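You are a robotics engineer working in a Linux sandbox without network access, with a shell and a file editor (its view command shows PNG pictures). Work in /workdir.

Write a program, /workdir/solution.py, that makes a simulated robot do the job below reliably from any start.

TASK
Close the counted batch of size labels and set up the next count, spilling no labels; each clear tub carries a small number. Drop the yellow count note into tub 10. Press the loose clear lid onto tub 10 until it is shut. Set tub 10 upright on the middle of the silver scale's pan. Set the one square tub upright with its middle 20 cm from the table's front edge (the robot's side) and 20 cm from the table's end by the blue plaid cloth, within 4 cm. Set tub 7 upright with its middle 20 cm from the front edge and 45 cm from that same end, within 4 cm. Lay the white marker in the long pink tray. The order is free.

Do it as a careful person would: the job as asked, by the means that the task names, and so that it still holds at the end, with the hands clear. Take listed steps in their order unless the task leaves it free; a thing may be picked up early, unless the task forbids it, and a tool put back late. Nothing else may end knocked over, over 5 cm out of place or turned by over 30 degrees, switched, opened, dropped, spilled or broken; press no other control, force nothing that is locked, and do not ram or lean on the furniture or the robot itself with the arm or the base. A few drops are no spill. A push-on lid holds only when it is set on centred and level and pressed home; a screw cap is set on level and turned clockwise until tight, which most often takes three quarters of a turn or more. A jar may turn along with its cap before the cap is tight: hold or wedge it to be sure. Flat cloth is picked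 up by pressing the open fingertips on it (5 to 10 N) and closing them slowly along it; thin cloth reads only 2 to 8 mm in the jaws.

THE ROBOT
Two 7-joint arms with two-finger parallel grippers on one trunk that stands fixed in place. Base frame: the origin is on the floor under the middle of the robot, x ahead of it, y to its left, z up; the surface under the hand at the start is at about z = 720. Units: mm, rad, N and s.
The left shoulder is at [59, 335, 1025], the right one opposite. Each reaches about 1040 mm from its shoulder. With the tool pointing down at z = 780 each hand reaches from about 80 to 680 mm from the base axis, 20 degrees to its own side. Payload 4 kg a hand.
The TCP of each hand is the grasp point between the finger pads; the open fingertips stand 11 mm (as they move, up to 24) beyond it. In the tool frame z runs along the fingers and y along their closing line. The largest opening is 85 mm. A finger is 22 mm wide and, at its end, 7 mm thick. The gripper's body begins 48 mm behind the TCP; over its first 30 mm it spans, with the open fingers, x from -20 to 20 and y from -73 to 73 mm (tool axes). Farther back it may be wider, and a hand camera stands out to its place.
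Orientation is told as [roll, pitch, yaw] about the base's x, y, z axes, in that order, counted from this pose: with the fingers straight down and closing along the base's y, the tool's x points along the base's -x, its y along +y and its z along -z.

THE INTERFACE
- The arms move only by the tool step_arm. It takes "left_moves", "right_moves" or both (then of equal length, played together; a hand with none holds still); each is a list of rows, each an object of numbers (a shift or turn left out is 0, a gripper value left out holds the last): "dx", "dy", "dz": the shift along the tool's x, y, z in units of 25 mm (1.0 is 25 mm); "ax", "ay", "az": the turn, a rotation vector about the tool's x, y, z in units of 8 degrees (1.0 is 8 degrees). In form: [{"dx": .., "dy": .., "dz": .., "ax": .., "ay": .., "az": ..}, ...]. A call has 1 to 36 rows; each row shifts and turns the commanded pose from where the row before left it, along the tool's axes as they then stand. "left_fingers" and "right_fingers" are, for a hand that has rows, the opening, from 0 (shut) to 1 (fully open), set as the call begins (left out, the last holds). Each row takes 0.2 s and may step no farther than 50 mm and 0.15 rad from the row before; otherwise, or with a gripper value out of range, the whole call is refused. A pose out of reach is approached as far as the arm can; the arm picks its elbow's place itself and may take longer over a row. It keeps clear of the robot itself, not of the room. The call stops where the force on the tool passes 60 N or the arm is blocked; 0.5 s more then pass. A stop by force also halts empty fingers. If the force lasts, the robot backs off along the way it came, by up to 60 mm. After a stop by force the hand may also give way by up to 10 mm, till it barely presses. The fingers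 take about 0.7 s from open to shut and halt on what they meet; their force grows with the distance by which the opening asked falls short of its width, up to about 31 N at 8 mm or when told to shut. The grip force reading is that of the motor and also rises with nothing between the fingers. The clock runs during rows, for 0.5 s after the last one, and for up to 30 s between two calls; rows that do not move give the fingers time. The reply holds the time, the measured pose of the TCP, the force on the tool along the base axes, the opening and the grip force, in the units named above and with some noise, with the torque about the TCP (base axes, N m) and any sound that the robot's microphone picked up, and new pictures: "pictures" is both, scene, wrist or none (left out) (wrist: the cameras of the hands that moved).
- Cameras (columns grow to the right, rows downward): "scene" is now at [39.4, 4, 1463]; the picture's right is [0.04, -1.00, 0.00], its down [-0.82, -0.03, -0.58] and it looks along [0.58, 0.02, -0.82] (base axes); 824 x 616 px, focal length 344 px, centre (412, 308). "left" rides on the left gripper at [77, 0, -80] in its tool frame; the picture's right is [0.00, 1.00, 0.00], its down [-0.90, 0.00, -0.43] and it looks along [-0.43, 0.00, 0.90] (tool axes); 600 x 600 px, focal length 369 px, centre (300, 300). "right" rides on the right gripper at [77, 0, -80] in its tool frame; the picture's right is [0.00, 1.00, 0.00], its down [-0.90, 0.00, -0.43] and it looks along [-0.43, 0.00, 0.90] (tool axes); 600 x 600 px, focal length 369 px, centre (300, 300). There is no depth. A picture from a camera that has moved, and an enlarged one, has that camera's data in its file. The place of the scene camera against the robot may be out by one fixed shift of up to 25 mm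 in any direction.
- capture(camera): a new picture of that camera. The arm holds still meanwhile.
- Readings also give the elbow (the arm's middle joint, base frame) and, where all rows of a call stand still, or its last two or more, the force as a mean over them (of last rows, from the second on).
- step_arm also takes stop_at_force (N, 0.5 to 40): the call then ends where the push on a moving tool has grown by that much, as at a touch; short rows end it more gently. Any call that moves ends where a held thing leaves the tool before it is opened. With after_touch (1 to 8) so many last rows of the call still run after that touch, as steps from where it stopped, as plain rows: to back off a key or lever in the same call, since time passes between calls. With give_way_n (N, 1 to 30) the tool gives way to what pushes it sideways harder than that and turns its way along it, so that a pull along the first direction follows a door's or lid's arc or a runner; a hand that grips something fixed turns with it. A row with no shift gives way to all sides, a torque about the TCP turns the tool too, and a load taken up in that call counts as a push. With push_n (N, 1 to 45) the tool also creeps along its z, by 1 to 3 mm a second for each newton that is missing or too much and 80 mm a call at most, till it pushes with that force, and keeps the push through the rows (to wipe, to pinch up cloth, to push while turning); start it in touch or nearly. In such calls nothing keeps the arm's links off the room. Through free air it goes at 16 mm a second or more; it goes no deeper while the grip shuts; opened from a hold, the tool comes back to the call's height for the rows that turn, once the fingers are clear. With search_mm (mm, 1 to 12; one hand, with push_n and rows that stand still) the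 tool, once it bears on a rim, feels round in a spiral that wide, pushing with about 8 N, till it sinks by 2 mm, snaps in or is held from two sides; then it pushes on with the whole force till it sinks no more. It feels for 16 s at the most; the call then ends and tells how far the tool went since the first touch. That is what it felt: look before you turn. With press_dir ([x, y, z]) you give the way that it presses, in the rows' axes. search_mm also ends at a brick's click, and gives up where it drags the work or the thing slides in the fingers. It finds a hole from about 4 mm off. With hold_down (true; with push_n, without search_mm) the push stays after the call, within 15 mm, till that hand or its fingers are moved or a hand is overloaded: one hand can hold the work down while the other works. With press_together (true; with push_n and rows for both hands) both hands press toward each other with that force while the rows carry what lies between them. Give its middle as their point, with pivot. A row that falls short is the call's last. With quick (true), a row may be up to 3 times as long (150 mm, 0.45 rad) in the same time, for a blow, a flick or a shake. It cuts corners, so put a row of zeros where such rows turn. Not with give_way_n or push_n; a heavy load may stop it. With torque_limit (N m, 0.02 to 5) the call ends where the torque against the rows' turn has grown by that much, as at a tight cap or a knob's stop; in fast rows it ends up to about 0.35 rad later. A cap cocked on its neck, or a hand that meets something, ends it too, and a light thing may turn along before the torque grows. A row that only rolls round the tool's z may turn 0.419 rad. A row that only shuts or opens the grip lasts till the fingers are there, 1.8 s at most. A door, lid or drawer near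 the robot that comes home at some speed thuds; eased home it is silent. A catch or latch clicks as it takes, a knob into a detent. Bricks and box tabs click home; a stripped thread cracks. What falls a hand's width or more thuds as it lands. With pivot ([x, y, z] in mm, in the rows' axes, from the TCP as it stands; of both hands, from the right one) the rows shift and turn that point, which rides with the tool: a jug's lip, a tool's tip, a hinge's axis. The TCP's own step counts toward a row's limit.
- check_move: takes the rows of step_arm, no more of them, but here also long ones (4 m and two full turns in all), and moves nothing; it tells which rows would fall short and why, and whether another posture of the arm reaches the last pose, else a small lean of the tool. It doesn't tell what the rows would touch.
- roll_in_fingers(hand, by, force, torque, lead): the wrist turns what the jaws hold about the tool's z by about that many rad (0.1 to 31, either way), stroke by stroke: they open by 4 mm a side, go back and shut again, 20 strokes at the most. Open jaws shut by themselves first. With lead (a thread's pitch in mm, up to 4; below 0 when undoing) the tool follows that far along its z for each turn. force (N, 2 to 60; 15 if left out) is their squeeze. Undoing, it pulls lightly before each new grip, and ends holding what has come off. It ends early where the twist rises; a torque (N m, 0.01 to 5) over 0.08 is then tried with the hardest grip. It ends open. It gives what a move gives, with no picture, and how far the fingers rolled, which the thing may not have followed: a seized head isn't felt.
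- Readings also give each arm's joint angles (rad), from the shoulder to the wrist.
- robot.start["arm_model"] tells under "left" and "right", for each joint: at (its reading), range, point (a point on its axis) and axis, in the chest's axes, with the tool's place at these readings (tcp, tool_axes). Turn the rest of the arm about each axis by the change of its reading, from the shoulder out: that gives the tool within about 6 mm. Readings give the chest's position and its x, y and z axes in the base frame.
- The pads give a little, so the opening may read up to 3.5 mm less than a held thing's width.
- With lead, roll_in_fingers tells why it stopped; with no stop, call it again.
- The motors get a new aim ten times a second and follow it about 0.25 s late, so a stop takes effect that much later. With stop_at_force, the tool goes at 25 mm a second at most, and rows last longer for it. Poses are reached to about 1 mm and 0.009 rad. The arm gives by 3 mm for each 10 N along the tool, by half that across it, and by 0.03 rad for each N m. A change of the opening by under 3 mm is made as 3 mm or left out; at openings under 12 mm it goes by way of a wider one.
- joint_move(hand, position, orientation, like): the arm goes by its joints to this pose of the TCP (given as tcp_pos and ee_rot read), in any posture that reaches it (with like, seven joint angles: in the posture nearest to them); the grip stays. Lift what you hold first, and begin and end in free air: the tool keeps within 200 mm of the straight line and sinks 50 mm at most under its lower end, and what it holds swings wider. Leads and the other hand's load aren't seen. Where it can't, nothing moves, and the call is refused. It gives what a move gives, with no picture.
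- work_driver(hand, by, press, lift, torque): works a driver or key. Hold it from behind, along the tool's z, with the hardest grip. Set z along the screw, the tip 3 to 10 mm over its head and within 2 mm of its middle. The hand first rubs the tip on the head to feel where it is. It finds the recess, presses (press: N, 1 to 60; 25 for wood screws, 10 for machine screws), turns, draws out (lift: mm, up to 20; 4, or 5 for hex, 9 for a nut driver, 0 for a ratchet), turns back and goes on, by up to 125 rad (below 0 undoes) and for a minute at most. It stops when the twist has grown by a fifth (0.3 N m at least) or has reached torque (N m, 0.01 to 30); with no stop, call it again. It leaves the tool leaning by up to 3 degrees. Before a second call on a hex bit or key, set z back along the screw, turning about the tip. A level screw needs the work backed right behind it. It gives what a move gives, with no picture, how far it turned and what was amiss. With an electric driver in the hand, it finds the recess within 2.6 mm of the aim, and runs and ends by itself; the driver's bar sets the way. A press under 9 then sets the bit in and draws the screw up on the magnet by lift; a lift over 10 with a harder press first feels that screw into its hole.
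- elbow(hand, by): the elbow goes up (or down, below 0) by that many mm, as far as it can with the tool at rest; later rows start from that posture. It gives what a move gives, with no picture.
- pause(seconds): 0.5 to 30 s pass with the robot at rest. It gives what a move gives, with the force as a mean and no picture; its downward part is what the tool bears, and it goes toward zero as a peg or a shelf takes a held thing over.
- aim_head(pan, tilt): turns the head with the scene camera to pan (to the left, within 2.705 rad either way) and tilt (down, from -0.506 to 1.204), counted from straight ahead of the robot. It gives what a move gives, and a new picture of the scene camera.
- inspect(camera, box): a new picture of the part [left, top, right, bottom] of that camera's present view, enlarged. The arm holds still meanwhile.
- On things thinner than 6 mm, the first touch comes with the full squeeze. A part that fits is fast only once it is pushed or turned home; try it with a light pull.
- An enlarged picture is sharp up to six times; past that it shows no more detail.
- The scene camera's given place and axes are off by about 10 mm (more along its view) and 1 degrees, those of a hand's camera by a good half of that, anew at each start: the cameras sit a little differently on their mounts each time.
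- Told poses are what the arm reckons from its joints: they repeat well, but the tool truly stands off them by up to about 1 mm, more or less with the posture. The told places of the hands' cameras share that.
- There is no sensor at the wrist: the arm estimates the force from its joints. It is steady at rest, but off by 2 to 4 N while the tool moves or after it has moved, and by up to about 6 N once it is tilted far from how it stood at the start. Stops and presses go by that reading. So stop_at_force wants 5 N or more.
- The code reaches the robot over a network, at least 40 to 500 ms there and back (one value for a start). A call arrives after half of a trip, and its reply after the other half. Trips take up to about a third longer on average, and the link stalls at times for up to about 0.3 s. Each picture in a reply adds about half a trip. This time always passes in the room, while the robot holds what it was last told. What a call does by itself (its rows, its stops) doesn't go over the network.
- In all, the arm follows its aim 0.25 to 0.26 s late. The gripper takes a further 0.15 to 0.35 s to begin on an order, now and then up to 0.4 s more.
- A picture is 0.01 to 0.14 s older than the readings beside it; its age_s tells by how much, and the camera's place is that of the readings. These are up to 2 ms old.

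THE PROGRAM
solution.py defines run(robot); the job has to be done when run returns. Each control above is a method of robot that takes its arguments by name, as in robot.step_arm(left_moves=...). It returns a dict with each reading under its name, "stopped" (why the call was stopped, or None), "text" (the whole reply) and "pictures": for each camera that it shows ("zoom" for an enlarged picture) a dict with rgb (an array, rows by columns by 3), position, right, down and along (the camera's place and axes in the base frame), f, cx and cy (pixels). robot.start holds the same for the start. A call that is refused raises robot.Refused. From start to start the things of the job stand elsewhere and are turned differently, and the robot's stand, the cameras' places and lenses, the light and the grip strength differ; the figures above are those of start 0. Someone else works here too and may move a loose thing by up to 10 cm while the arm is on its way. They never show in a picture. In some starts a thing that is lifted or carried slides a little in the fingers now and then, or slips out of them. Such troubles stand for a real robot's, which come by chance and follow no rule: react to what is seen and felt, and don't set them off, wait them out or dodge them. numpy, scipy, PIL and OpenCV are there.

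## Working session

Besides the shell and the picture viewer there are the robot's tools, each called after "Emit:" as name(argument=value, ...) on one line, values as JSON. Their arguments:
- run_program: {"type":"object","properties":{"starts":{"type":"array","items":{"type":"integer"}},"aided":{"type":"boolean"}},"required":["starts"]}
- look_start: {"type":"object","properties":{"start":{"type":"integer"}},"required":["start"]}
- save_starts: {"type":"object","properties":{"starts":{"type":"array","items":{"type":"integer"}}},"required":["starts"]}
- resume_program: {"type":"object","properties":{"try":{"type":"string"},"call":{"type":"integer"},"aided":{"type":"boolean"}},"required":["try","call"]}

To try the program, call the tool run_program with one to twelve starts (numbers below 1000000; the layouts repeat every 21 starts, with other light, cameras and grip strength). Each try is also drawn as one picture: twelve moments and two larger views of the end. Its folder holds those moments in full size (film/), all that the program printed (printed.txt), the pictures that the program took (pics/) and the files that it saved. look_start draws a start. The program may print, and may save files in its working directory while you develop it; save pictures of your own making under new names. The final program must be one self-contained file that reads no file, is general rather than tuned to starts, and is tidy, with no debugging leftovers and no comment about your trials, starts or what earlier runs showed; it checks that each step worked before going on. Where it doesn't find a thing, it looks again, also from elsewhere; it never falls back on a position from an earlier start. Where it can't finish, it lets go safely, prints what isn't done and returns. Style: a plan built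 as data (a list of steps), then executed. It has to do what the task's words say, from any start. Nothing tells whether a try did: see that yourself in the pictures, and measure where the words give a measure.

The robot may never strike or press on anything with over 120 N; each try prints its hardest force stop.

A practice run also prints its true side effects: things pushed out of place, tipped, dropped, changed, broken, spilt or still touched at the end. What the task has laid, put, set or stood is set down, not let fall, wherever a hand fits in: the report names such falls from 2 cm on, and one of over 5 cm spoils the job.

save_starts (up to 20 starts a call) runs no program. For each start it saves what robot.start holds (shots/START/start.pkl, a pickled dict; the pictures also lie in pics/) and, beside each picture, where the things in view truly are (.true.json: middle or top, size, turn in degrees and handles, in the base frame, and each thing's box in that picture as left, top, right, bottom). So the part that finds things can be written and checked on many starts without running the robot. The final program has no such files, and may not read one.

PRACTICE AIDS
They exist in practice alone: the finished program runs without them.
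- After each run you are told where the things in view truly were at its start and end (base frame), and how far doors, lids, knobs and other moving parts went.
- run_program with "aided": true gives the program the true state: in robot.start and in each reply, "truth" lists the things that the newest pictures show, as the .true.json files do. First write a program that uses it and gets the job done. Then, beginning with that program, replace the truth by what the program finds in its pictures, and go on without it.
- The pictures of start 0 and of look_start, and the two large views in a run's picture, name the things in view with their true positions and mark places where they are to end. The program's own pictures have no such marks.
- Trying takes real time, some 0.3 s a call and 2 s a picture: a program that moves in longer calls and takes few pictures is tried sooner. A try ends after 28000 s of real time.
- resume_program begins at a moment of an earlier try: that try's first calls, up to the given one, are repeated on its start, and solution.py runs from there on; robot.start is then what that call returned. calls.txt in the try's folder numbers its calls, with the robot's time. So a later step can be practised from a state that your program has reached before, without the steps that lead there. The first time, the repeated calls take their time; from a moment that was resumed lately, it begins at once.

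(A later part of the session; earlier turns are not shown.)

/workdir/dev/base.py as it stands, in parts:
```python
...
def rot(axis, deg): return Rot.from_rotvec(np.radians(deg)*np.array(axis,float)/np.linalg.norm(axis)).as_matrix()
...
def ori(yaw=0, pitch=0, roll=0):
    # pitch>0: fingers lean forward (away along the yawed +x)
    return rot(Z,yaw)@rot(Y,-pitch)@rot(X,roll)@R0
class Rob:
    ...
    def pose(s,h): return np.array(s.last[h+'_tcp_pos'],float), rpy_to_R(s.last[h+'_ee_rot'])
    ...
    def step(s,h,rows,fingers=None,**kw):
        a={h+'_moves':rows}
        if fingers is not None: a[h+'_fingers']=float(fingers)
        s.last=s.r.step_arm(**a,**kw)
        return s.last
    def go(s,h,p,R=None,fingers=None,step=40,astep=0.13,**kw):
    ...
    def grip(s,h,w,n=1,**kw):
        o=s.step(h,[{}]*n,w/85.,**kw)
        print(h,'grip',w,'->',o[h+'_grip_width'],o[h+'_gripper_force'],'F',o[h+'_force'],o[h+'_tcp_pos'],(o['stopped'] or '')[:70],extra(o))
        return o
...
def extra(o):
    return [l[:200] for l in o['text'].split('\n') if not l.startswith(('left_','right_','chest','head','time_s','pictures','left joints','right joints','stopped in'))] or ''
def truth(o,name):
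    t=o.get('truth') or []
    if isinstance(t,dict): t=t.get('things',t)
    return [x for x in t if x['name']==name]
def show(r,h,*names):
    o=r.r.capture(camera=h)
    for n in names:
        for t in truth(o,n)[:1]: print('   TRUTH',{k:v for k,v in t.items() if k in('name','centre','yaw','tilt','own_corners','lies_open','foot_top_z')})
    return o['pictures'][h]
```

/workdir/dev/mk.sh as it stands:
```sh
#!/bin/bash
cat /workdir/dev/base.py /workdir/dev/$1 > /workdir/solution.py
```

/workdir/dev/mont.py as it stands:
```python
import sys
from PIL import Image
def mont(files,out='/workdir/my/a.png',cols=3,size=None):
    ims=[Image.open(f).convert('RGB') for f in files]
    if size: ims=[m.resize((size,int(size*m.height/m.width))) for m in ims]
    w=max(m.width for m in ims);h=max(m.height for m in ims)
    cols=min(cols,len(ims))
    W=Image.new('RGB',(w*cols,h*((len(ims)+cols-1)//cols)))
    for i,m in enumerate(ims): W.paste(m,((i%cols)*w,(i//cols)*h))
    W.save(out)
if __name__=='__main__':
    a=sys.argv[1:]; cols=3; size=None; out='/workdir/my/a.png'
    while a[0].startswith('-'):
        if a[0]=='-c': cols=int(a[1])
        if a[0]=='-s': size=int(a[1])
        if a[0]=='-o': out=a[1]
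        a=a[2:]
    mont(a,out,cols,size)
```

Emit:
run_program(starts=[10], aided=true)

```text
start 10: the program ran to its end; ended at 43 s after 25 calls; force stops 0; side effects: none; picture: runs/008_start10/film.png
truly, at the start (base frame, mm): count note middle [490.0, 260.0, 721.0], its own corners [[461.0, 273.0, 722.0], [476.0, 232.0, 722.0], [519.0, 247.0, 720.0], [504.0, 288.0, 720.0]], 100% lying open; number 10 tub middle [390.0, 32.0, 749.0], turned -80.0 degrees; kitchen scale pan top [438.0, -300.0, 738.0], turned -90.0 degrees; marker pen middle [684.0, 8.0, 727.0], turned -37.0 degrees; pen tray top [575.0, -235.0, 724.0], turned -90.0 degrees; number 7 tub middle [778.0, -84.0, 742.0], turned -101.0 degrees; square number 8 tub middle [700.0, 206.0, 756.0], turned -90.0 degrees; kitchen scale middle [420.0, -300.0, 729.0], turned -90.0 degrees; tub lid middle [450.0, -120.0, 723.0], turned -90.0 degrees; kitchen scale tare button middle [334.0, -355.0, 739.0], slid to -0.0 (shut 0.0, open 2.0); xxxl size label middle [647.0, 243.0, 727.0], its own corners [[653.0, 256.0, 725.0], [639.0, 254.0, 725.0], [642.0, 230.0, 727.0], [656.0, 232.0, 728.0]], 100% lying open; xxxl size label middle [655.0, 236.0, 730.0], its own corners [[659.0, 222.0, 731.0], [668.0, 232.0, 733.0], [652.0, 249.0, 728.0], [642.0, 239.0, 728.0]], 100% lying open; xxxl size label middle [650.0, 214.0, 729.0], its own corners [[659.0, 224.0, 730.0], [645.0, 227.0, 729.0], [641.0, 203.0, 728.0], [654.0, 201.0, 730.0]], 100% lying open; xxxl size label middle [657.0, 208.0, 731.0], its own corners [[649.0, 197.0, 732.0], [643.0, 209.0, 732.0], [665.0, 219.0, 730.0], [671.0, 206.0, 730.0]], 100% lying open; xxxl size label middle [642.0, 182.0, 728.0], its own corners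 [[648.0, 194.0, 730.0], [636.0, 193.0, 725.0], [635.0, 170.0, 726.0], [648.0, 170.0, 733.0]], 100% lying open; xxxl size label middle [661.0, 207.0, 732.0], its own corners [[648.0, 205.0, 733.0], [657.0, 194.0, 734.0], [675.0, 210.0, 730.0], [665.0, 221.0, 731.0]], 100% lying open
truly, at the end (base frame, mm): count note middle [393.0, 35.0, 746.0], its own corners [[395.0, 58.0, 768.0], [396.0, 58.0, 724.0], [390.0, 13.0, 724.0], [390.0, 13.0, 768.0]], 13% lying open; number 10 tub middle [390.0, 32.0, 749.0], turned -80.0 degrees; kitchen scale pan top [438.0, -300.0, 738.0], turned -90.0 degrees; marker pen middle [684.0, 8.0, 727.0], turned -37.0 degrees; pen tray top [575.0, -235.0, 724.0], turned -90.0 degrees; number 7 tub middle [778.0, -84.0, 742.0], turned -101.0 degrees; square number 8 tub middle [700.0, 206.0, 756.0], turned -90.0 degrees; tub lid middle [450.0, -120.0, 723.0], turned -90.0 degrees; count slip middle [576.0, -53.0, 724.0], its own corners [[565.0, -45.0, 725.0], [570.0, -66.0, 725.0], [588.0, -62.0, 725.0], [583.0, -40.0, 725.0]], 100% lying open; tape tag middle [633.0, -40.0, 721.0], turned -72.0 degrees; xxxl size label middle [642.0, 182.0, 728.0], its own corners [[648.0, 194.0, 730.0], [636.0, 193.0, 725.0], [635.0, 170.0, 726.0], [648.0, 170.0, 733.0]], 100% lying open; xxxl size label middle [648.0, 174.0, 729.0], its own corners [[644.0, 187.0, 727.0], [657.0, 185.0, 731.0], [653.0, 161.0, 731.0], [640.0, 163.0, 728.0]], 100% lying open; xxxl size label middle [656.0, 165.0, 727.0], its own corners [[665.0, 175.0, 728.0], [652.0, 178.0, 726.0], [647.0, 155.0, 726.0], [660.0, 152.0, 727.0]], 100% lying open; xxxl size label middle [669.0, 157.0, 730.0], its own corners [[680.0, 166.0, 730.0], [682.0, 153.0, 730.0], [659.0, 148.0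, 729.0], [656.0, 162.0, 731.0]], 100% lying open; xxxl size label middle [671.0, 175.0, 730.0], its own corners [[680.0, 186.0, 729.0], [685.0, 173.0, 729.0], [663.0, 164.0, 732.0], [658.0, 178.0, 731.0]], 100% lying open; xxl size label middle [677.0, 159.0, 727.0], its own corners [[665.0, 153.0, 727.0], [677.0, 145.0, 725.0], [690.0, 165.0, 728.0], [678.0, 173.0, 729.0]], 100% lying open
truly, parts that move: kitchen scale tare button slides from 0 (shut) to 2 (open) mm: -0 at the start, -0 to -0 on the way, -0 at the end
1.49  1.15]  
   TRUTH {'name': 'count note', 'centre': [378.0, 493.0, 721.0], 'own_corners': [[355.0, 515.0, 722.0], [356.0, 471.0, 722.0], [402.0, 472.0, 720.0], [401.0, 516.0, 720.0]], 'lies_open': 1.0}
left grip 0 -> 1.4 24.6 F [-0.1, 2.9, 1.6] [379.3, 524.6, 733.4]  
   TRUTH {'name': 'count note', 'centre': [378.0, 492.0, 722.0], 'own_corners': [[355.0, 512.0, 726.0], [356.0, 470.0, 721.0], [402.0, 470.0, 720.0], [401.0, 513.0, 726.0]], 'lies_open': 1.0}
left go [380.   524.37 748.36] err [ 0.5  -0.07  0.44] rot [0.01 0.11 0.09] F [0.1, 2.3, -0.5] w 1.4 24.8 q [-1.08  1.26 -0.2   1.33 -0.38  1.5   1.14]  
left go [380.   424.37 813.36] err [-0.4  -0.67 -0.76] rot [ 0.29 -0.29  0.09] F [-0.4, 3.1, 1.3] w 1.4 24.8 q [-1.03  1.04 -0.27  1.7  -0.46  1.3   1.13]  
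   TRUTH {'name': 'count note', 'centre': [378.0, 392.0, 796.0], 'own_corners': [[355.0, 411.0, 806.0], [356.0, 372.0, 786.0], [402.0, 373.0, 786.0], [401.0, 412.0, 806.0]], 'lies_open': 1.0}
left go [420. 200. 850.] err [0.8 1.1 1.1] rot [-0.11 -0.11  0.09] F [0.1, 1.4, 1.6] w 1.4 24.8 q [ 0.41  0.45  0.09  2.   -0.07  0.69 -0.28]  
   TRUTH {'name': 'count note', 'centre': [419.0, 200.0, 815.0], 'own_corners': [[396.0, 200.0, 837.0], [396.0, 199.0, 793.0], [442.0, 200.0, 793.0], [442.0, 201.0, 837.0]], 'lies_open': 0.1}
left go [390.  32. 850.] err [-0.8 -0.8  0.5] rot [-0.2   0.14 -0.19] F [-0.9, 2.4, 0.6] w 1.4 24.3 q [ 0.53  0.58 -0.3   1.79  0.22  0.8   0.47]  
left go [390.  32. 800.] err [0.2 0.5 0. ] rot [ 0.15  0.14 -0.02] F [-1.2, -0.3, 1.6] w 1.4 25.0 q [ 0.56  0.67 -0.26  1.83  0.26  0.67  0.43]  
   TRUTH {'name': 'count note', 'centre': [389.0, 34.0, 765.0], 'own_corners': [[385.0, 57.0, 787.0], [384.0, 56.0, 743.0], [393.0, 11.0, 743.0], [393.0, 12.0, 787.0]], 'lies_open': 0.12}
left grip 25 -> 25.6 0.0 F [-1.3, -0.3, 1.7] [390.1, 32.4, 800.5]  
   TRUTH {'name': 'count note', 'centre': [393.0, 35.0, 746.0], 'own_corners': [[395.0, 58.0, 768.0], [396.0, 58.0, 724.0], [390.0, 12.0, 724.0], [390.0, 12.0, 768.0]], 'lies_open': 0.11}
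left go [390.  32. 880.] err [ 0.   0.1 -0.2] rot [-0.07 -0.25 -0.13] F [-0.1, 2.3, 0.5] w 85.3 0.1 q [ 0.52  0.53 -0.31  1.76  0.21  0.88  0.47]  
   TRUTH {'name': 'count note', 'centre': [393.0, 35.0, 746.0], 'own_corners': [[395.0, 58.0, 768.0], [396.0, 58.0, 724.0], [390.0, 13.0, 724.0], [390.0, 13.0, 768.0]], 'lies_open': 0.13}
   TRUTH {'name': 'number 10 tub', 'centre': [390.0, 32.0, 749.0], 'yaw': -80.0, 'tilt': 0, 'foot_top_z': [720.0, 778.0]}
```

```bash
cd /workdir; ls runs/008_start10/pics/*.png | xargs -n1 basename | tr '\n' ' '; python3 dev/mont.py -c 4 -s 400 $(ls runs/008_start10/pics/*left.png | tail -n 8)
```

```text
000_left.png 000_right.png 000_scene.png 008_left.png 013_left.png 015_left.png 017_scene.png 020_left.png 023_left.png 027_left.png 029_left.png 031_left.png 
```

View /workdir/my/a.png

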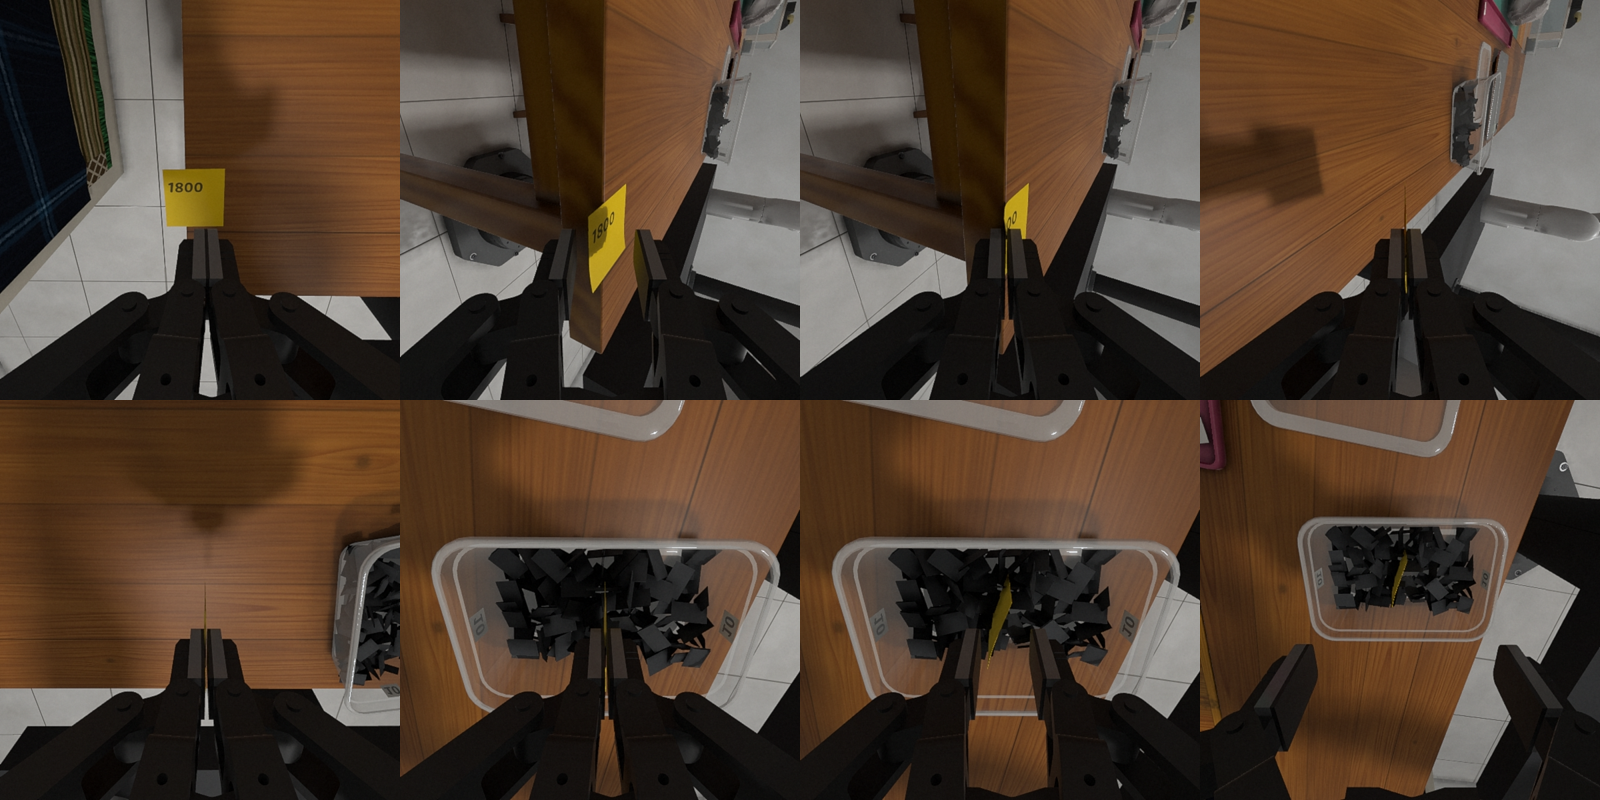

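```bash
cd /workdir; cat > dev/e4.py <<'E'
def run(robot):
    r=Rob(robot); h='right'
    r.go('left',[450,330,950],ori(0))
    c=np.array([390,32,778.]); yaw=10
    G=rot(Z,yaw)
    R=ori(yaw)
    g=c+G@[0,-50,0]+[0,0,24-22]
    r.go(h,g+[0,0,60],R,fingers=30/85)
    r.go(h,g,R,stop_at_force=8,step=10)
    show(r,h,'number 10 tub')
    r.grip(h,0)
    show(r,h,'number 10 tub')
    r.go(h,g+[0,0,45],R,step=10)
    show(r,h,'number 10 tub')
    o=robot.pause(seconds=1); print(o['right_force'],o['right_ft_torque'])
    e=np.array([438,-300-50,g[2]+18])
    r.go(h,e+[0,0,27],ori(0),step=20)
    show(r,h,'number 10 tub')
    r.go(h,e+[0,0,-5],ori(0),step=5,stop_at_force=6)
    show(r,h,'number 10 tub')
    r.grip(h,30,3)
    p,_=r.pose(h)
    r.go(h,p+[0,0,60],step=15)
    show(r,h,'number 10 tub')
    # lid
    g=np.array([450,-120-49.5,720+24.3+2])
    r.go(h,g+[0,0,110],ori(0))
    r.go(h,g+[0,0,10],ori(0))
    r.go(h,g+[0,0,-8],ori(0),step=5,stop_at_force=6)
    p,_=r.pose(h)
    r.go(h,p+[0,0,0.5],ori(0))
    r.grip(h,0)
    show(r,h,'tub lid')
    r.go(h,p+[0,0,30],step=10)
    show(r,h,'tub lid')
    r.go(h,p+[0,0,100],step=20)
    show(r,h,'tub lid','number 10 tub')
E
dev/mk.sh e4.py
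```

```text
(no output)
```

Emit:
run_program(starts=[10], aided=true)

```text
start 10: the program ran to its end; ended at 39 s after 26 calls; force stops 0; side effects: none; picture: runs/009_start10/film.png
truly, at the start (base frame, mm): count note middle [490.0, 260.0, 721.0], its own corners [[461.0, 273.0, 722.0], [476.0, 232.0, 722.0], [519.0, 247.0, 720.0], [504.0, 288.0, 720.0]], 100% lying open; number 10 tub middle [390.0, 32.0, 749.0], turned -80.0 degrees; kitchen scale pan top [438.0, -300.0, 738.0], turned -90.0 degrees; marker pen middle [684.0, 8.0, 727.0], turned -37.0 degrees; pen tray top [575.0, -235.0, 724.0], turned -90.0 degrees; number 7 tub middle [778.0, -84.0, 742.0], turned -101.0 degrees; square number 8 tub middle [700.0, 206.0, 756.0], turned -90.0 degrees; kitchen scale middle [420.0, -300.0, 729.0], turned -90.0 degrees; tub lid middle [450.0, -120.0, 723.0], turned -90.0 degrees; kitchen scale tare button middle [334.0, -355.0, 739.0], slid to -0.0 (shut 0.0, open 2.0); xxxl size label middle [647.0, 243.0, 727.0], its own corners [[653.0, 256.0, 725.0], [639.0, 254.0, 725.0], [642.0, 230.0, 727.0], [656.0, 232.0, 728.0]], 100% lying open; xxxl size label middle [655.0, 236.0, 730.0], its own corners [[659.0, 222.0, 731.0], [668.0, 232.0, 733.0], [652.0, 249.0, 728.0], [642.0, 239.0, 728.0]], 100% lying open; xxxl size label middle [650.0, 214.0, 729.0], its own corners [[659.0, 224.0, 730.0], [645.0, 227.0, 729.0], [641.0, 203.0, 728.0], [654.0, 201.0, 730.0]], 100% lying open; xxxl size label middle [657.0, 208.0, 731.0], its own corners [[649.0, 197.0, 732.0], [643.0, 209.0, 732.0], [665.0, 219.0, 730.0], [671.0, 206.0, 730.0]], 100% lying open; xxxl size label middle [642.0, 182.0, 728.0], its own corners [[648.0, 194.0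, 730.0], [636.0, 193.0, 725.0], [635.0, 170.0, 726.0], [648.0, 170.0, 733.0]], 100% lying open; xxxl size label middle [661.0, 207.0, 732.0], its own corners [[648.0, 205.0, 733.0], [657.0, 194.0, 734.0], [675.0, 210.0, 730.0], [665.0, 221.0, 731.0]], 100% lying open
truly, at the end (base frame, mm): count note middle [490.0, 260.0, 721.0], its own corners [[461.0, 273.0, 722.0], [476.0, 232.0, 722.0], [519.0, 247.0, 720.0], [504.0, 288.0, 720.0]], 100% lying open; number 10 tub middle [436.0, -310.0, 767.0], turned -90.0 degrees; kitchen scale pan top [438.0, -300.0, 738.0], turned -90.0 degrees; marker pen middle [684.0, 8.0, 727.0], turned -37.0 degrees; number 7 tub middle [778.0, -84.0, 742.0], turned -101.0 degrees; work table top [665.0, -350.0, 720.0], turned -90.0 degrees; square number 8 tub middle [700.0, 206.0, 756.0], turned -90.0 degrees; tub lid middle [448.0, -124.0, 723.0], turned -91.0 degrees; kitchen scale middle [420.0, -300.0, 729.0], turned -90.0 degrees; long pink tray middle [575.0, -235.0, 725.0], turned -90.0 degrees; count slip middle [576.0, -53.0, 724.0], its own corners [[565.0, -45.0, 725.0], [570.0, -66.0, 725.0], [588.0, -62.0, 725.0], [583.0, -40.0, 725.0]], 100% lying open; kitchen scale tare button middle [334.0, -355.0, 739.0], slid to -0.0 (shut 0.0, open 2.0); tape tag middle [633.0, -40.0, 721.0], turned -72.0 degrees; eraser middle [704.0, -38.0, 723.0], turned -57.0 degrees; xxxl size label middle [647.0, 243.0, 727.0], its own corners [[653.0, 256.0, 725.0], [639.0, 254.0, 725.0], [642.0, 230.0, 727.0], [656.0, 232.0, 728.0]], 100% lying open; xxxl size label middle [655.0, 236.0, 730.0], its own corners [[659.0, 222.0, 731.0], [668.0, 232.0, 733.0], [652.0, 249.0, 728.0], [642.0, 239.0, 728.0]], 100% lying open
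truly, parts that move: kitchen scale tare button slides from 0 (shut) to 2 (open) mm: -0 at the start, -0 to -0 on the way, -0 at the end
8 24.3 q [-0.68  0.71 -0.92  2.03  0.79  0.81  2.42]  
   TRUTH {'name': 'number 10 tub', 'centre': [435.0, -306.0, 785.0], 'yaw': -90.0, 'tilt': 11, 'foot_top_z': [745.0, 824.0]}
right go [ 438. -350.  793.] err [-1.2  0.2 21. ] rot [ 0.    0.17 -0.17] F [0.8, -1.9, 1.4] w 6.8 24.5 q [-0.66  0.73 -0.89  2.03  0.82  0.79  2.4 ] stopped in row 4 (right hand): the force on the tool changed by as muc 
   TRUTH {'name': 'number 10 tub', 'centre': [437.0, -305.0, 775.0], 'yaw': -90.0, 'tilt': 11, 'foot_top_z': [736.0, 814.0]}
right grip 30 -> 29.9 0.1 F [0.7, -1.7, 1.6] [436.9, -349.9, 814.0]  
right go [ 436.9 -349.9  874. ] err [-0.6 -0.3 -0.2] rot [-0.   -0.06 -0.  ] F [-1.1, -0.8, -1.4] w 29.9 0.1 q [-0.75  0.63 -1.02  1.97  0.68  0.93  2.52]  
   TRUTH {'name': 'number 10 tub', 'centre': [436.0, -310.0, 767.0], 'yaw': -90.0, 'tilt': 0, 'foot_top_z': [738.0, 796.0]}
right go [ 450.  -169.5  856.3] err [ 0.2 -0.1 -0.1] rot [-0.17  0.29 -0.29] F [-0.6, -2.1, 1.1] w 29.9 0.0 q [-0.2   0.71 -0.92  1.84  0.69  0.95  2.11]  
right go [ 450.  -169.5  756.3] err [1.1 0.4 0.4] rot [ 0.   -0.11  0.29] F [-0.6, -1.4, 1.3] w 29.9 0.0 q [-0.09  0.87 -0.74  1.92  0.9   0.72  1.95]  
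right go [ 450.  -169.5  738.3] err [0.  0.4 6.2] rot [ 0.63 -0.   -0.17] F [-0.6, 0.1, 3.2] w 29.9 0.4 q [-0.09  0.89 -0.71  1.93  0.92  0.68  1.93] stopped in row 4 (right hand): the force on the tool changed by as muc 
right go [ 450.  -169.1  745. ] err [ 0.4 -0.8 -0.1] rot [-0.29 -0.12  0.17] F [-0.1, -1.5, 0.4] w 29.9 0.0 q [-0.07  0.89 -0.71  1.93  0.92  0.69  1.93]  
right grip 0 -> 11.9 24.3 F [0.8, -0.7, 1.8] [450.1, -169.5, 745.9]  
   TRUTH {'name': 'tub lid', 'centre': [450.0, -121.0, 723.0], 'yaw': -90.0, 'tilt': 0, 'foot_top_z': [720.0, 726.0]}
right go [ 450.  -169.1  774.5] err [ 0.5 -0.3 -1.2] rot [-0.11 -0.   -0.  ] F [0.1, -0.5, -0.7] w 11.9 25.0 q [-0.11  0.84 -0.77  1.92  0.86  0.76  1.98]  
   TRUTH {'name': 'tub lid', 'centre': [450.0, -121.0, 751.0], 'yaw': -90.0, 'tilt': 0, 'foot_top_z': [748.0, 754.0]}
right go [ 450.  -169.1  844.5] err [ -0.4   0.4 -12. ] rot [ 0.   -0.11  0.11] F [-0.9, -1.4, -2.1] w 0.0 19.8 q [-0.17  0.74 -0.87  1.87  0.74  0.89  2.07] stopped in row 4 (right hand): the held thing left the tool; the comma 
   TRUTH {'name': 'tub lid', 'centre': [448.0, -124.0, 723.0], 'yaw': -91.0, 'tilt': 0, 'foot_top_z': [720.0, 726.0]}
   TRUTH {'name': 'number 10 tub', 'centre': [436.0, -310.0, 767.0], 'yaw': -90.0, 'tilt': 0, 'foot_top_z': [738.0, 796.0]}
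```

```bash
cd /workdir; d=$(ls -d runs/*|tail -1); head -14 $d/printed.txt | cut -c1-220;  python3 dev/mont.py -c 4 -s 400 $(ls $d/pics/*right.png | tail -n 8)
```

```text
left go [450. 330. 950.] err [-0.6  0.4 -0.2] rot [-0.11  0.    0.  ] F [-0.8, -0.3, 0.6] w 85.3 0.1 q [-0.36  0.34 -0.47  1.82  0.17  1.02  2.97]  
right go [398.68 -17.24 840.  ] err [-0.18  0.14  0.  ] rot [0.   0.   0.08] F [-0.5, -0.5, 1.3] w 29.5 0.0 q [ 0.2   0.81 -0.91  1.73  0.75  0.99  1.93]  
right go [398.68 -17.24 780.  ] err [-0.28 -0.16 -0.6 ] rot [ 0.11  0.02 -0.03] F [-1.0, -0.8, 2.4] w 29.5 0.0 q [ 0.24  0.9  -0.81  1.78  0.85  0.86  1.85]  
   TRUTH {'name': 'number 10 tub', 'centre': [390.0, 32.0, 749.0], 'yaw': -80.0, 'tilt': 0, 'foot_top_z': [720.0, 778.0]}
right grip 0 -> 8.6 25.4 F [-0.4, -1.3, 3.3] [399.2, -16.6, 781.5]  
   TRUTH {'name': 'number 10 tub', 'centre': [390.0, 31.0, 750.0], 'yaw': -80.0, 'tilt': 1, 'foot_top_z': [720.0, 780.0]}
right go [398.68 -17.24 825.  ] err [-0.18  0.54 -1.7 ] rot [-0.77 -0.25  0.14] F [-0.5, -1.4, -2.0] w 6.8 24.6 q [ 0.23  0.83 -0.87  1.74  0.78  0.96  1.9 ]  
   TRUTH {'name': 'number 10 tub', 'centre': [390.0, 26.0, 783.0], 'yaw': -80.0, 'tilt': 11, 'foot_top_z': [744.0, 822.0]}
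[-0.7, -1.2, -2.0] [0.19, -0.01, -0.24]
right go [ 438. -350.  825.] err [-2.3 -0.4 -1. ] rot [ 0.11  0.17 -0.17] F [-0.7, -0.2, -0.4] w 6.8 24.3 q [-0.68  0.71 -0.92  2.03  0.79  0.81  2.42]  
   TRUTH {'name': 'number 10 tub', 'centre': [435.0, -306.0, 785.0], 'yaw': -90.0, 'tilt': 11, 'foot_top_z': [745.0, 824.0]}
right go [ 438. -350.  793.] err [-1.2  0.2 21. ] rot [ 0.    0.17 -0.17] F [0.8, -1.9, 1.4] w 6.8 24.5 q [-0.66  0.73 -0.89  2.03  0.82  0.79  2.4 ] stopped in row 4 (right hand): the force on the tool changed by as muc
   TRUTH {'name': 'number 10 tub', 'centre': [437.0, -305.0, 775.0], 'yaw': -90.0, 'tilt': 11, 'foot_top_z': [736.0, 814.0]}
right grip 30 -> 29.9 0.1 F [0.7, -1.7, 1.6] [436.9, -349.9, 814.0]  
```

View /workdir/my/a.png

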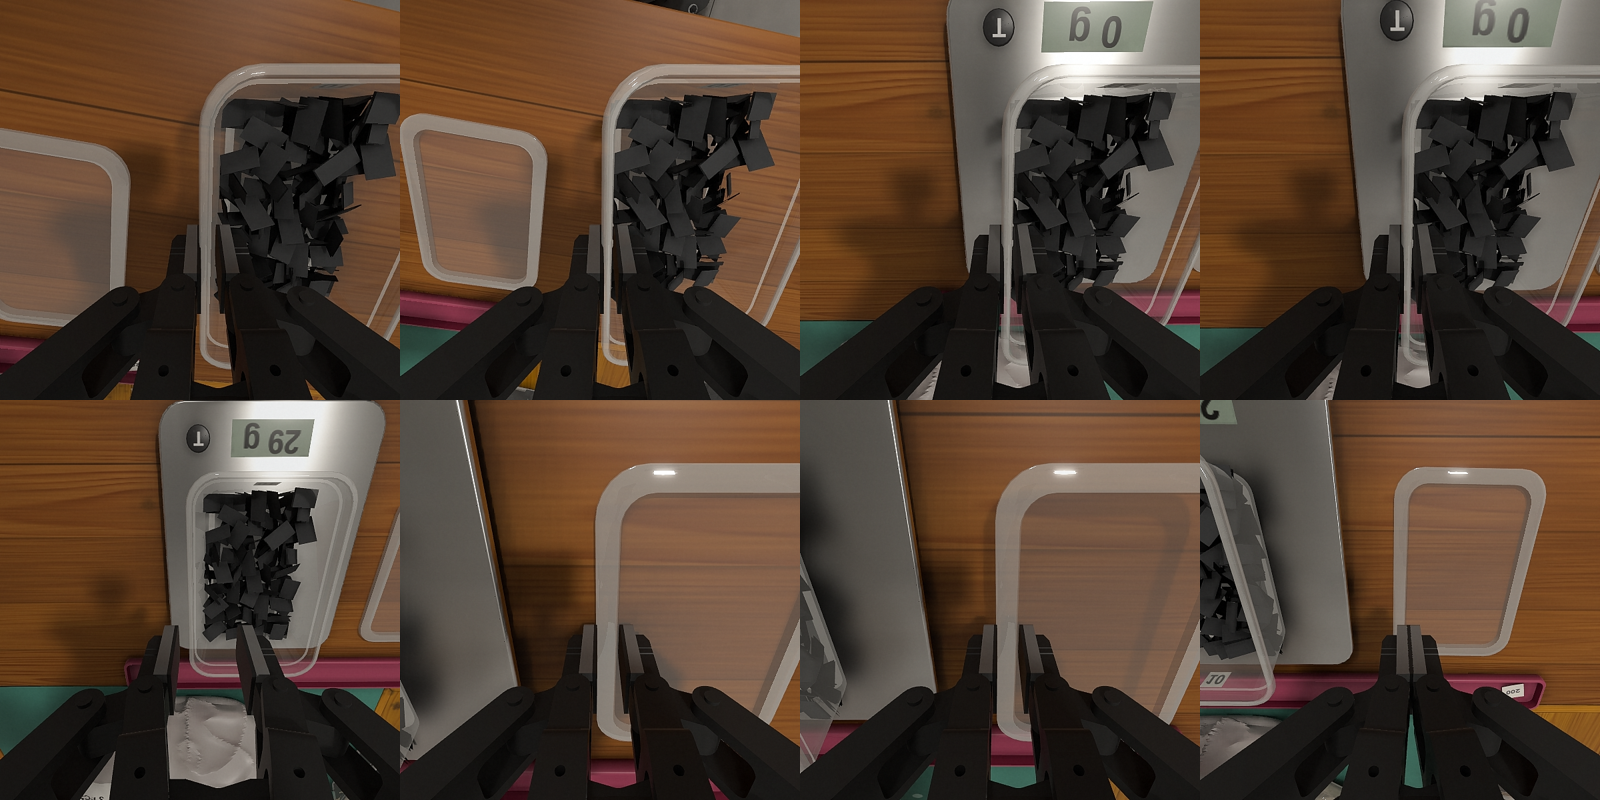

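```bash
cd /workdir; cat > dev/e5.py <<'E'
def run(robot):
    r=Rob(robot); h='right'
    g=np.array([448,-124-50.5,720+24.3+2])
    r.go(h,g+[0,0,10],ori(-1),fingers=26/85)
    r.go(h,g+[0,0,-8],ori(-1),step=5,stop_at_force=6)
    p,_=r.pose(h)
    r.go(h,p+[0,0,0.7],ori(-1))
    r.grip(h,0)
    r.go(h,p+[0,0,100],ori(0),step=20)
    o=robot.capture(camera=h); t=truth(o,'tub lid')[0]; print(t)
    p,_=r.pose(h)
    rel=np.array(t['centre'])-p
    e=np.array([436,-310,796+3+12])-rel
    r.go(h,[e[0],e[1],p[2]],ori(0),step=20)
    r.go(h,e,ori(0),step=10)
    show(r,h,'tub lid','number 10 tub')
    r.go(h,e-[0,0,20],ori(0),step=3,stop_at_force=5)
    show(r,h,'tub lid','number 10 tub')
    r.grip(h,24,2)
    p,_=r.pose(h)
    r.go(h,p+[0,0,40],step=10)
    show(r,h,'tub lid','number 10 tub')
    r.go(h,[436,-310,840],ori(0),fingers=0)
    r.go(h,[436,-310,805],ori(0),step=5,stop_at_force=6)
    for f in (10,20,30,40):
        o=r.step(h,[{}]*5,push_n=f); print(f,o[h+'_tcp_pos'],o[h+'_force'],extra(o))
        show(r,h,'tub lid')
    r.go(h,[436,-310,900],ori(0),fingers=1)
    show(r,h,'tub lid','number 10 tub')
E
dev/mk.sh e5.py
```

```text
(no output)
```

Emit:
resume_program(try="009_start10", call=26, aided=true)

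```text
start 10: the program ran to its end; ended at 77 s after 26 calls; force stops 0; side effects: none; picture: runs/010_start10/film.png
truly, at the start (base frame, mm): count note middle [490.0, 260.0, 721.0], its own corners [[461.0, 273.0, 722.0], [476.0, 232.0, 722.0], [519.0, 247.0, 720.0], [504.0, 288.0, 720.0]], 100% lying open; number 10 tub middle [390.0, 32.0, 749.0], turned -80.0 degrees; kitchen scale pan top [438.0, -300.0, 738.0], turned -90.0 degrees; marker pen middle [684.0, 8.0, 727.0], turned -37.0 degrees; pen tray top [575.0, -235.0, 724.0], turned -90.0 degrees; number 7 tub middle [778.0, -84.0, 742.0], turned -101.0 degrees; square number 8 tub middle [700.0, 206.0, 756.0], turned -90.0 degrees; kitchen scale middle [420.0, -300.0, 729.0], turned -90.0 degrees; tub lid middle [450.0, -120.0, 723.0], turned -90.0 degrees; kitchen scale tare button middle [334.0, -355.0, 739.0], slid to -0.0 (shut 0.0, open 2.0); xxxl size label middle [647.0, 243.0, 727.0], its own corners [[653.0, 256.0, 725.0], [639.0, 254.0, 725.0], [642.0, 230.0, 727.0], [656.0, 232.0, 728.0]], 100% lying open; xxxl size label middle [655.0, 236.0, 730.0], its own corners [[659.0, 222.0, 731.0], [668.0, 232.0, 733.0], [652.0, 249.0, 728.0], [642.0, 239.0, 728.0]], 100% lying open; xxxl size label middle [650.0, 214.0, 729.0], its own corners [[659.0, 224.0, 730.0], [645.0, 227.0, 729.0], [641.0, 203.0, 728.0], [654.0, 201.0, 730.0]], 100% lying open; xxxl size label middle [657.0, 208.0, 731.0], its own corners [[649.0, 197.0, 732.0], [643.0, 209.0, 732.0], [665.0, 219.0, 730.0], [671.0, 206.0, 730.0]], 100% lying open; xxxl size label middle [642.0, 182.0, 728.0], its own corners [[648.0, 194.0, 730.0], [636.0, 193.0, 725.0], [635.0, 170.0, 726.0], [648.0, 170.0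, 733.0]], 100% lying open; xxxl size label middle [661.0, 207.0, 732.0], its own corners [[648.0, 205.0, 733.0], [657.0, 194.0, 734.0], [675.0, 210.0, 730.0], [665.0, 221.0, 731.0]], 100% lying open
truly, at the end (base frame, mm): count note middle [490.0, 260.0, 721.0], its own corners [[461.0, 273.0, 722.0], [476.0, 232.0, 722.0], [519.0, 247.0, 720.0], [504.0, 288.0, 720.0]], 100% lying open; number 10 tub middle [439.0, -309.0, 767.0], turned -90.0 degrees; kitchen scale pan top [438.0, -300.0, 738.0], turned -90.0 degrees; marker pen middle [684.0, 8.0, 727.0], turned -37.0 degrees; pen tray top [575.0, -235.0, 724.0], turned -90.0 degrees; number 7 tub middle [778.0, -84.0, 742.0], turned -101.0 degrees; square number 8 tub middle [700.0, 206.0, 756.0], turned -90.0 degrees; tub lid middle [439.0, -309.0, 795.0], turned -89.0 degrees; kitchen scale middle [420.0, -300.0, 729.0], turned -90.0 degrees; kitchen scale tare button middle [334.0, -355.0, 739.0], slid to -0.0 (shut 0.0, open 2.0); long pink tray middle [575.0, -235.0, 725.0], turned -90.0 degrees; filled mailing bag middle [670.0, -413.0, 765.0]; xxxl size label middle [647.0, 243.0, 727.0], its own corners [[653.0, 256.0, 725.0], [639.0, 254.0, 725.0], [642.0, 230.0, 727.0], [656.0, 232.0, 728.0]], 100% lying open; xxxl size label middle [655.0, 236.0, 730.0], its own corners [[659.0, 222.0, 731.0], [668.0, 232.0, 733.0], [652.0, 249.0, 728.0], [642.0, 239.0, 728.0]], 100% lying open; xxxl size label middle [664.0, 256.0, 728.0], its own corners [[653.0, 265.0, 727.0], [651.0, 251.0, 728.0], [674.0, 247.0, 729.0], [677.0, 260.0, 728.0]], 100% lying open; xxxl size label middle [650.0, 214.0, 729.0], its own corners [[659.0, 224.0, 730.0], [645.0, 227.0, 729.0], [641.0, 203.0, 728.0], [654.0, 201.0,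 730.0]], 100% lying open
truly, parts that move: kitchen scale tare button slides from 0 (shut) to 2 (open) mm: -0 at the start, -0 to -0 on the way, -0 at the end
}
   TRUTH {'name': 'number 10 tub', 'centre': [436.0, -310.0, 767.0], 'yaw': -90.0, 'tilt': 0, 'foot_top_z': [738.0, 796.0]}
right go [ 436.6 -358.7  813.2] err [0.7 0.2 5.2] rot [0.11 0.17 0.29] F [0.0, -2.2, 2.8] w 11.9 25.1 q [-0.69  0.72 -0.9   2.02  0.8   0.8   2.45] stopped in row 7 (right hand): the force on the tool changed by as muc 
   TRUTH {'name': 'tub lid', 'centre': [437.0, -310.0, 796.0], 'yaw': -90.0, 'tilt': 0, 'foot_top_z': [792.0, 800.0]}
   TRUTH {'name': 'number 10 tub', 'centre': [437.0, -311.0, 767.0], 'yaw': -90.0, 'tilt': 0, 'foot_top_z': [738.0, 796.0]}
right grip 24 -> 24.1 0.0 F [-0.1, -2.4, 2.0] [437.4, -358.6, 818.4]  
right go [ 437.4 -358.6  858.4] err [-0.8 -0.1 -0.4] rot [ 0.   -0.11  0.  ] F [0.1, -1.3, -1.0] w 24.1 0.0 q [-0.75  0.65 -0.99  1.98  0.71  0.89  2.53]  
   TRUTH {'name': 'tub lid', 'centre': [436.0, -310.0, 796.0], 'yaw': -89.0, 'tilt': 0, 'foot_top_z': [793.0, 799.0]}
   TRUTH {'name': 'number 10 tub', 'centre': [437.0, -310.0, 767.0], 'yaw': -90.0, 'tilt': 0, 'foot_top_z': [738.0, 796.0]}
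right go [ 436. -310.  840.] err [0.7 0.3 0.1] rot [ 0.11  0.17 -0.17] F [-1.2, -1.5, 0.2] w 0.0 19.3 q [-0.58  0.68 -0.93  2.01  0.74  0.84  2.37]  
right go [ 436. -310.  805.] err [-0.2 -0.1 12.9] rot [ 0.11  0.17 -0.17] F [-0.4, -1.5, 2.3] w 0.0 15.3 q [-0.55  0.71 -0.89  2.03  0.79  0.79  2.32] stopped in row 7 (right hand): the force on the tool changed by as muc 
10 [436.3, -310.1, 817.5] [-1.4, -1.9, 10.2] 
   TRUTH {'name': 'tub lid', 'centre': [437.0, -310.0, 796.0], 'yaw': -89.0, 'tilt': 0, 'foot_top_z': [793.0, 799.0]}
20 [437.0, -309.8, 817.3] [-2.4, -2.1, 19.9] 
   TRUTH {'name': 'tub lid', 'centre': [438.0, -310.0, 795.0], 'yaw': -89.0, 'tilt': 0, 'foot_top_z': [792.0, 799.0]}
30 [437.6, -309.7, 816.0] [-3.5, -2.7, 30.1] ['heard: snap']
   TRUTH {'name': 'tub lid', 'centre': [438.0, -309.0, 794.0], 'yaw': -89.0, 'tilt': 0, 'foot_top_z': [791.0, 797.0]}
40 [438.5, -309.4, 815.5] [-4.0, -3.6, 39.5] 
   TRUTH {'name': 'tub lid', 'centre': [439.0, -309.0, 794.0], 'yaw': -89.0, 'tilt': 0, 'foot_top_z': [791.0, 797.0]}
right go [ 436. -310.  900.] err [ -1.8   0.1 -15.9] rot [ 0.    0.57 -0.06] F [-0.3, -1.3, -0.6] w 85.3 0.0 q [-0.65  0.61 -1.02  1.95  0.64  0.96  2.45]  
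   TRUTH {'name': 'tub lid', 'centre': [439.0, -309.0, 795.0], 'yaw': -89.0, 'tilt': 0, 'foot_top_z': [792.0, 798.0]}
   TRUTH {'name': 'number 10 tub', 'centre': [439.0, -309.0, 767.0], 'yaw': -90.0, 'tilt': 0, 'foot_top_z': [738.0, 796.0]}
```

```bash
cd /workdir; d=$(ls -d runs/*|tail -1); head -16 $d/printed.txt | cut -c1-220;  python3 dev/mont.py -c 4 -s 400 $(ls $d/pics/*right.png | tail -n 8)
```

```text
right go [ 448.  -174.5  756.3] err [-0.2 -0.1  0.2] rot [ 0.17 -0.    0.2 ] F [-0.5, -1.5, -0.1] w 25.9 0.0 q [-0.1   0.86 -0.73  1.94  0.9   0.7   1.94]  
right go [ 448.  -174.5  738.3] err [-0.4  0.7  6.7] rot [ 0.17 -0.    0.2 ] F [-0.4, -1.6, 3.0] w 25.9 0.1 q [-0.09  0.88 -0.7   1.94  0.92  0.68  1.92] stopped in row 4 (right hand): the force on the tool changed by as
right go [ 447.6 -173.8  745.7] err [ 0.4 -0.8 -0.7] rot [-0.29 -0.11 -0.32] F [0.3, -1.2, 1.3] w 25.9 0.6 q [-0.08  0.88 -0.7   1.94  0.92  0.68  1.91]  
right grip 0 -> 11.9 25.1 F [-0.5, -0.7, 0.7] [447.9, -174.2, 745.5]  
right go [ 447.6 -173.8  845. ] err [0.  0.1 0.2] rot [ 0.23  0.11 -0.17] F [0.2, -1.2, -1.8] w 11.9 25.0 q [-0.21  0.72 -0.9   1.87  0.71  0.91  2.1 ]  
{'name': 'tub lid', 'centre': [447.0, -125.0, 823.0], 'size': [109.0, 161.0, 6.0], 'yaw': -90.0, 'tilt': 0, 'foot_top_z': [819.0, 826.0]}
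right go [ 436.6 -358.7  845.2] err [ 0.7 -0.1  0.2] rot [-0.23  0.11  0.  ] F [-1.7, 0.5, 0.6] w 11.9 24.9 q [-0.72  0.67 -0.95  2.    0.74  0.86  2.49]  
right go [ 436.6 -358.7  833.2] err [ 0.1 -0.6 -0.1] rot [ 0.12 -0.4   0.29] F [0.4, -1.8, 1.3] w 11.9 25.1 q [-0.72  0.69 -0.93  2.02  0.77  0.82  2.48]  
   TRUTH {'name': 'tub lid', 'centre': [437.0, -311.0, 811.0], 'yaw': -90.0, 'tilt': 0, 'foot_top_z': [807.0, 815.0]}
   TRUTH {'name': 'number 10 tub', 'centre': [436.0, -310.0, 767.0], 'yaw': -90.0, 'tilt': 0, 'foot_top_z': [738.0, 796.0]}
right go [ 436.6 -358.7  813.2] err [0.7 0.2 5.2] rot [0.11 0.17 0.29] F [0.0, -2.2, 2.8] w 11.9 25.1 q [-0.69  0.72 -0.9   2.02  0.8   0.8   2.45] stopped in row 7 (right hand): the force on the tool changed by as muc 
   TRUTH {'name': 'tub lid', 'centre': [437.0, -310.0, 796.0], 'yaw': -90.0, 'tilt': 0, 'foot_top_z': [792.0, 800.0]}
   TRUTH {'name': 'number 10 tub', 'centre': [437.0, -311.0, 767.0], 'yaw': -90.0, 'tilt': 0, 'foot_top_z': [738.0, 796.0]}
right grip 24 -> 24.1 0.0 F [-0.1, -2.4, 2.0] [437.4, -358.6, 818.4]  
right go [ 437.4 -358.6  858.4] err [-0.8 -0.1 -0.4] rot [ 0.   -0.11  0.  ] F [0.1, -1.3, -1.0] w 24.1 0.0 q [-0.75  0.65 -0.99  1.98  0.71  0.89  2.53]  
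   TRUTH {'name': 'tub lid', 'centre': [436.0, -310.0, 796.0], 'yaw': -89.0, 'tilt': 0, 'foot_top_z': [793.0, 799.0]}
```

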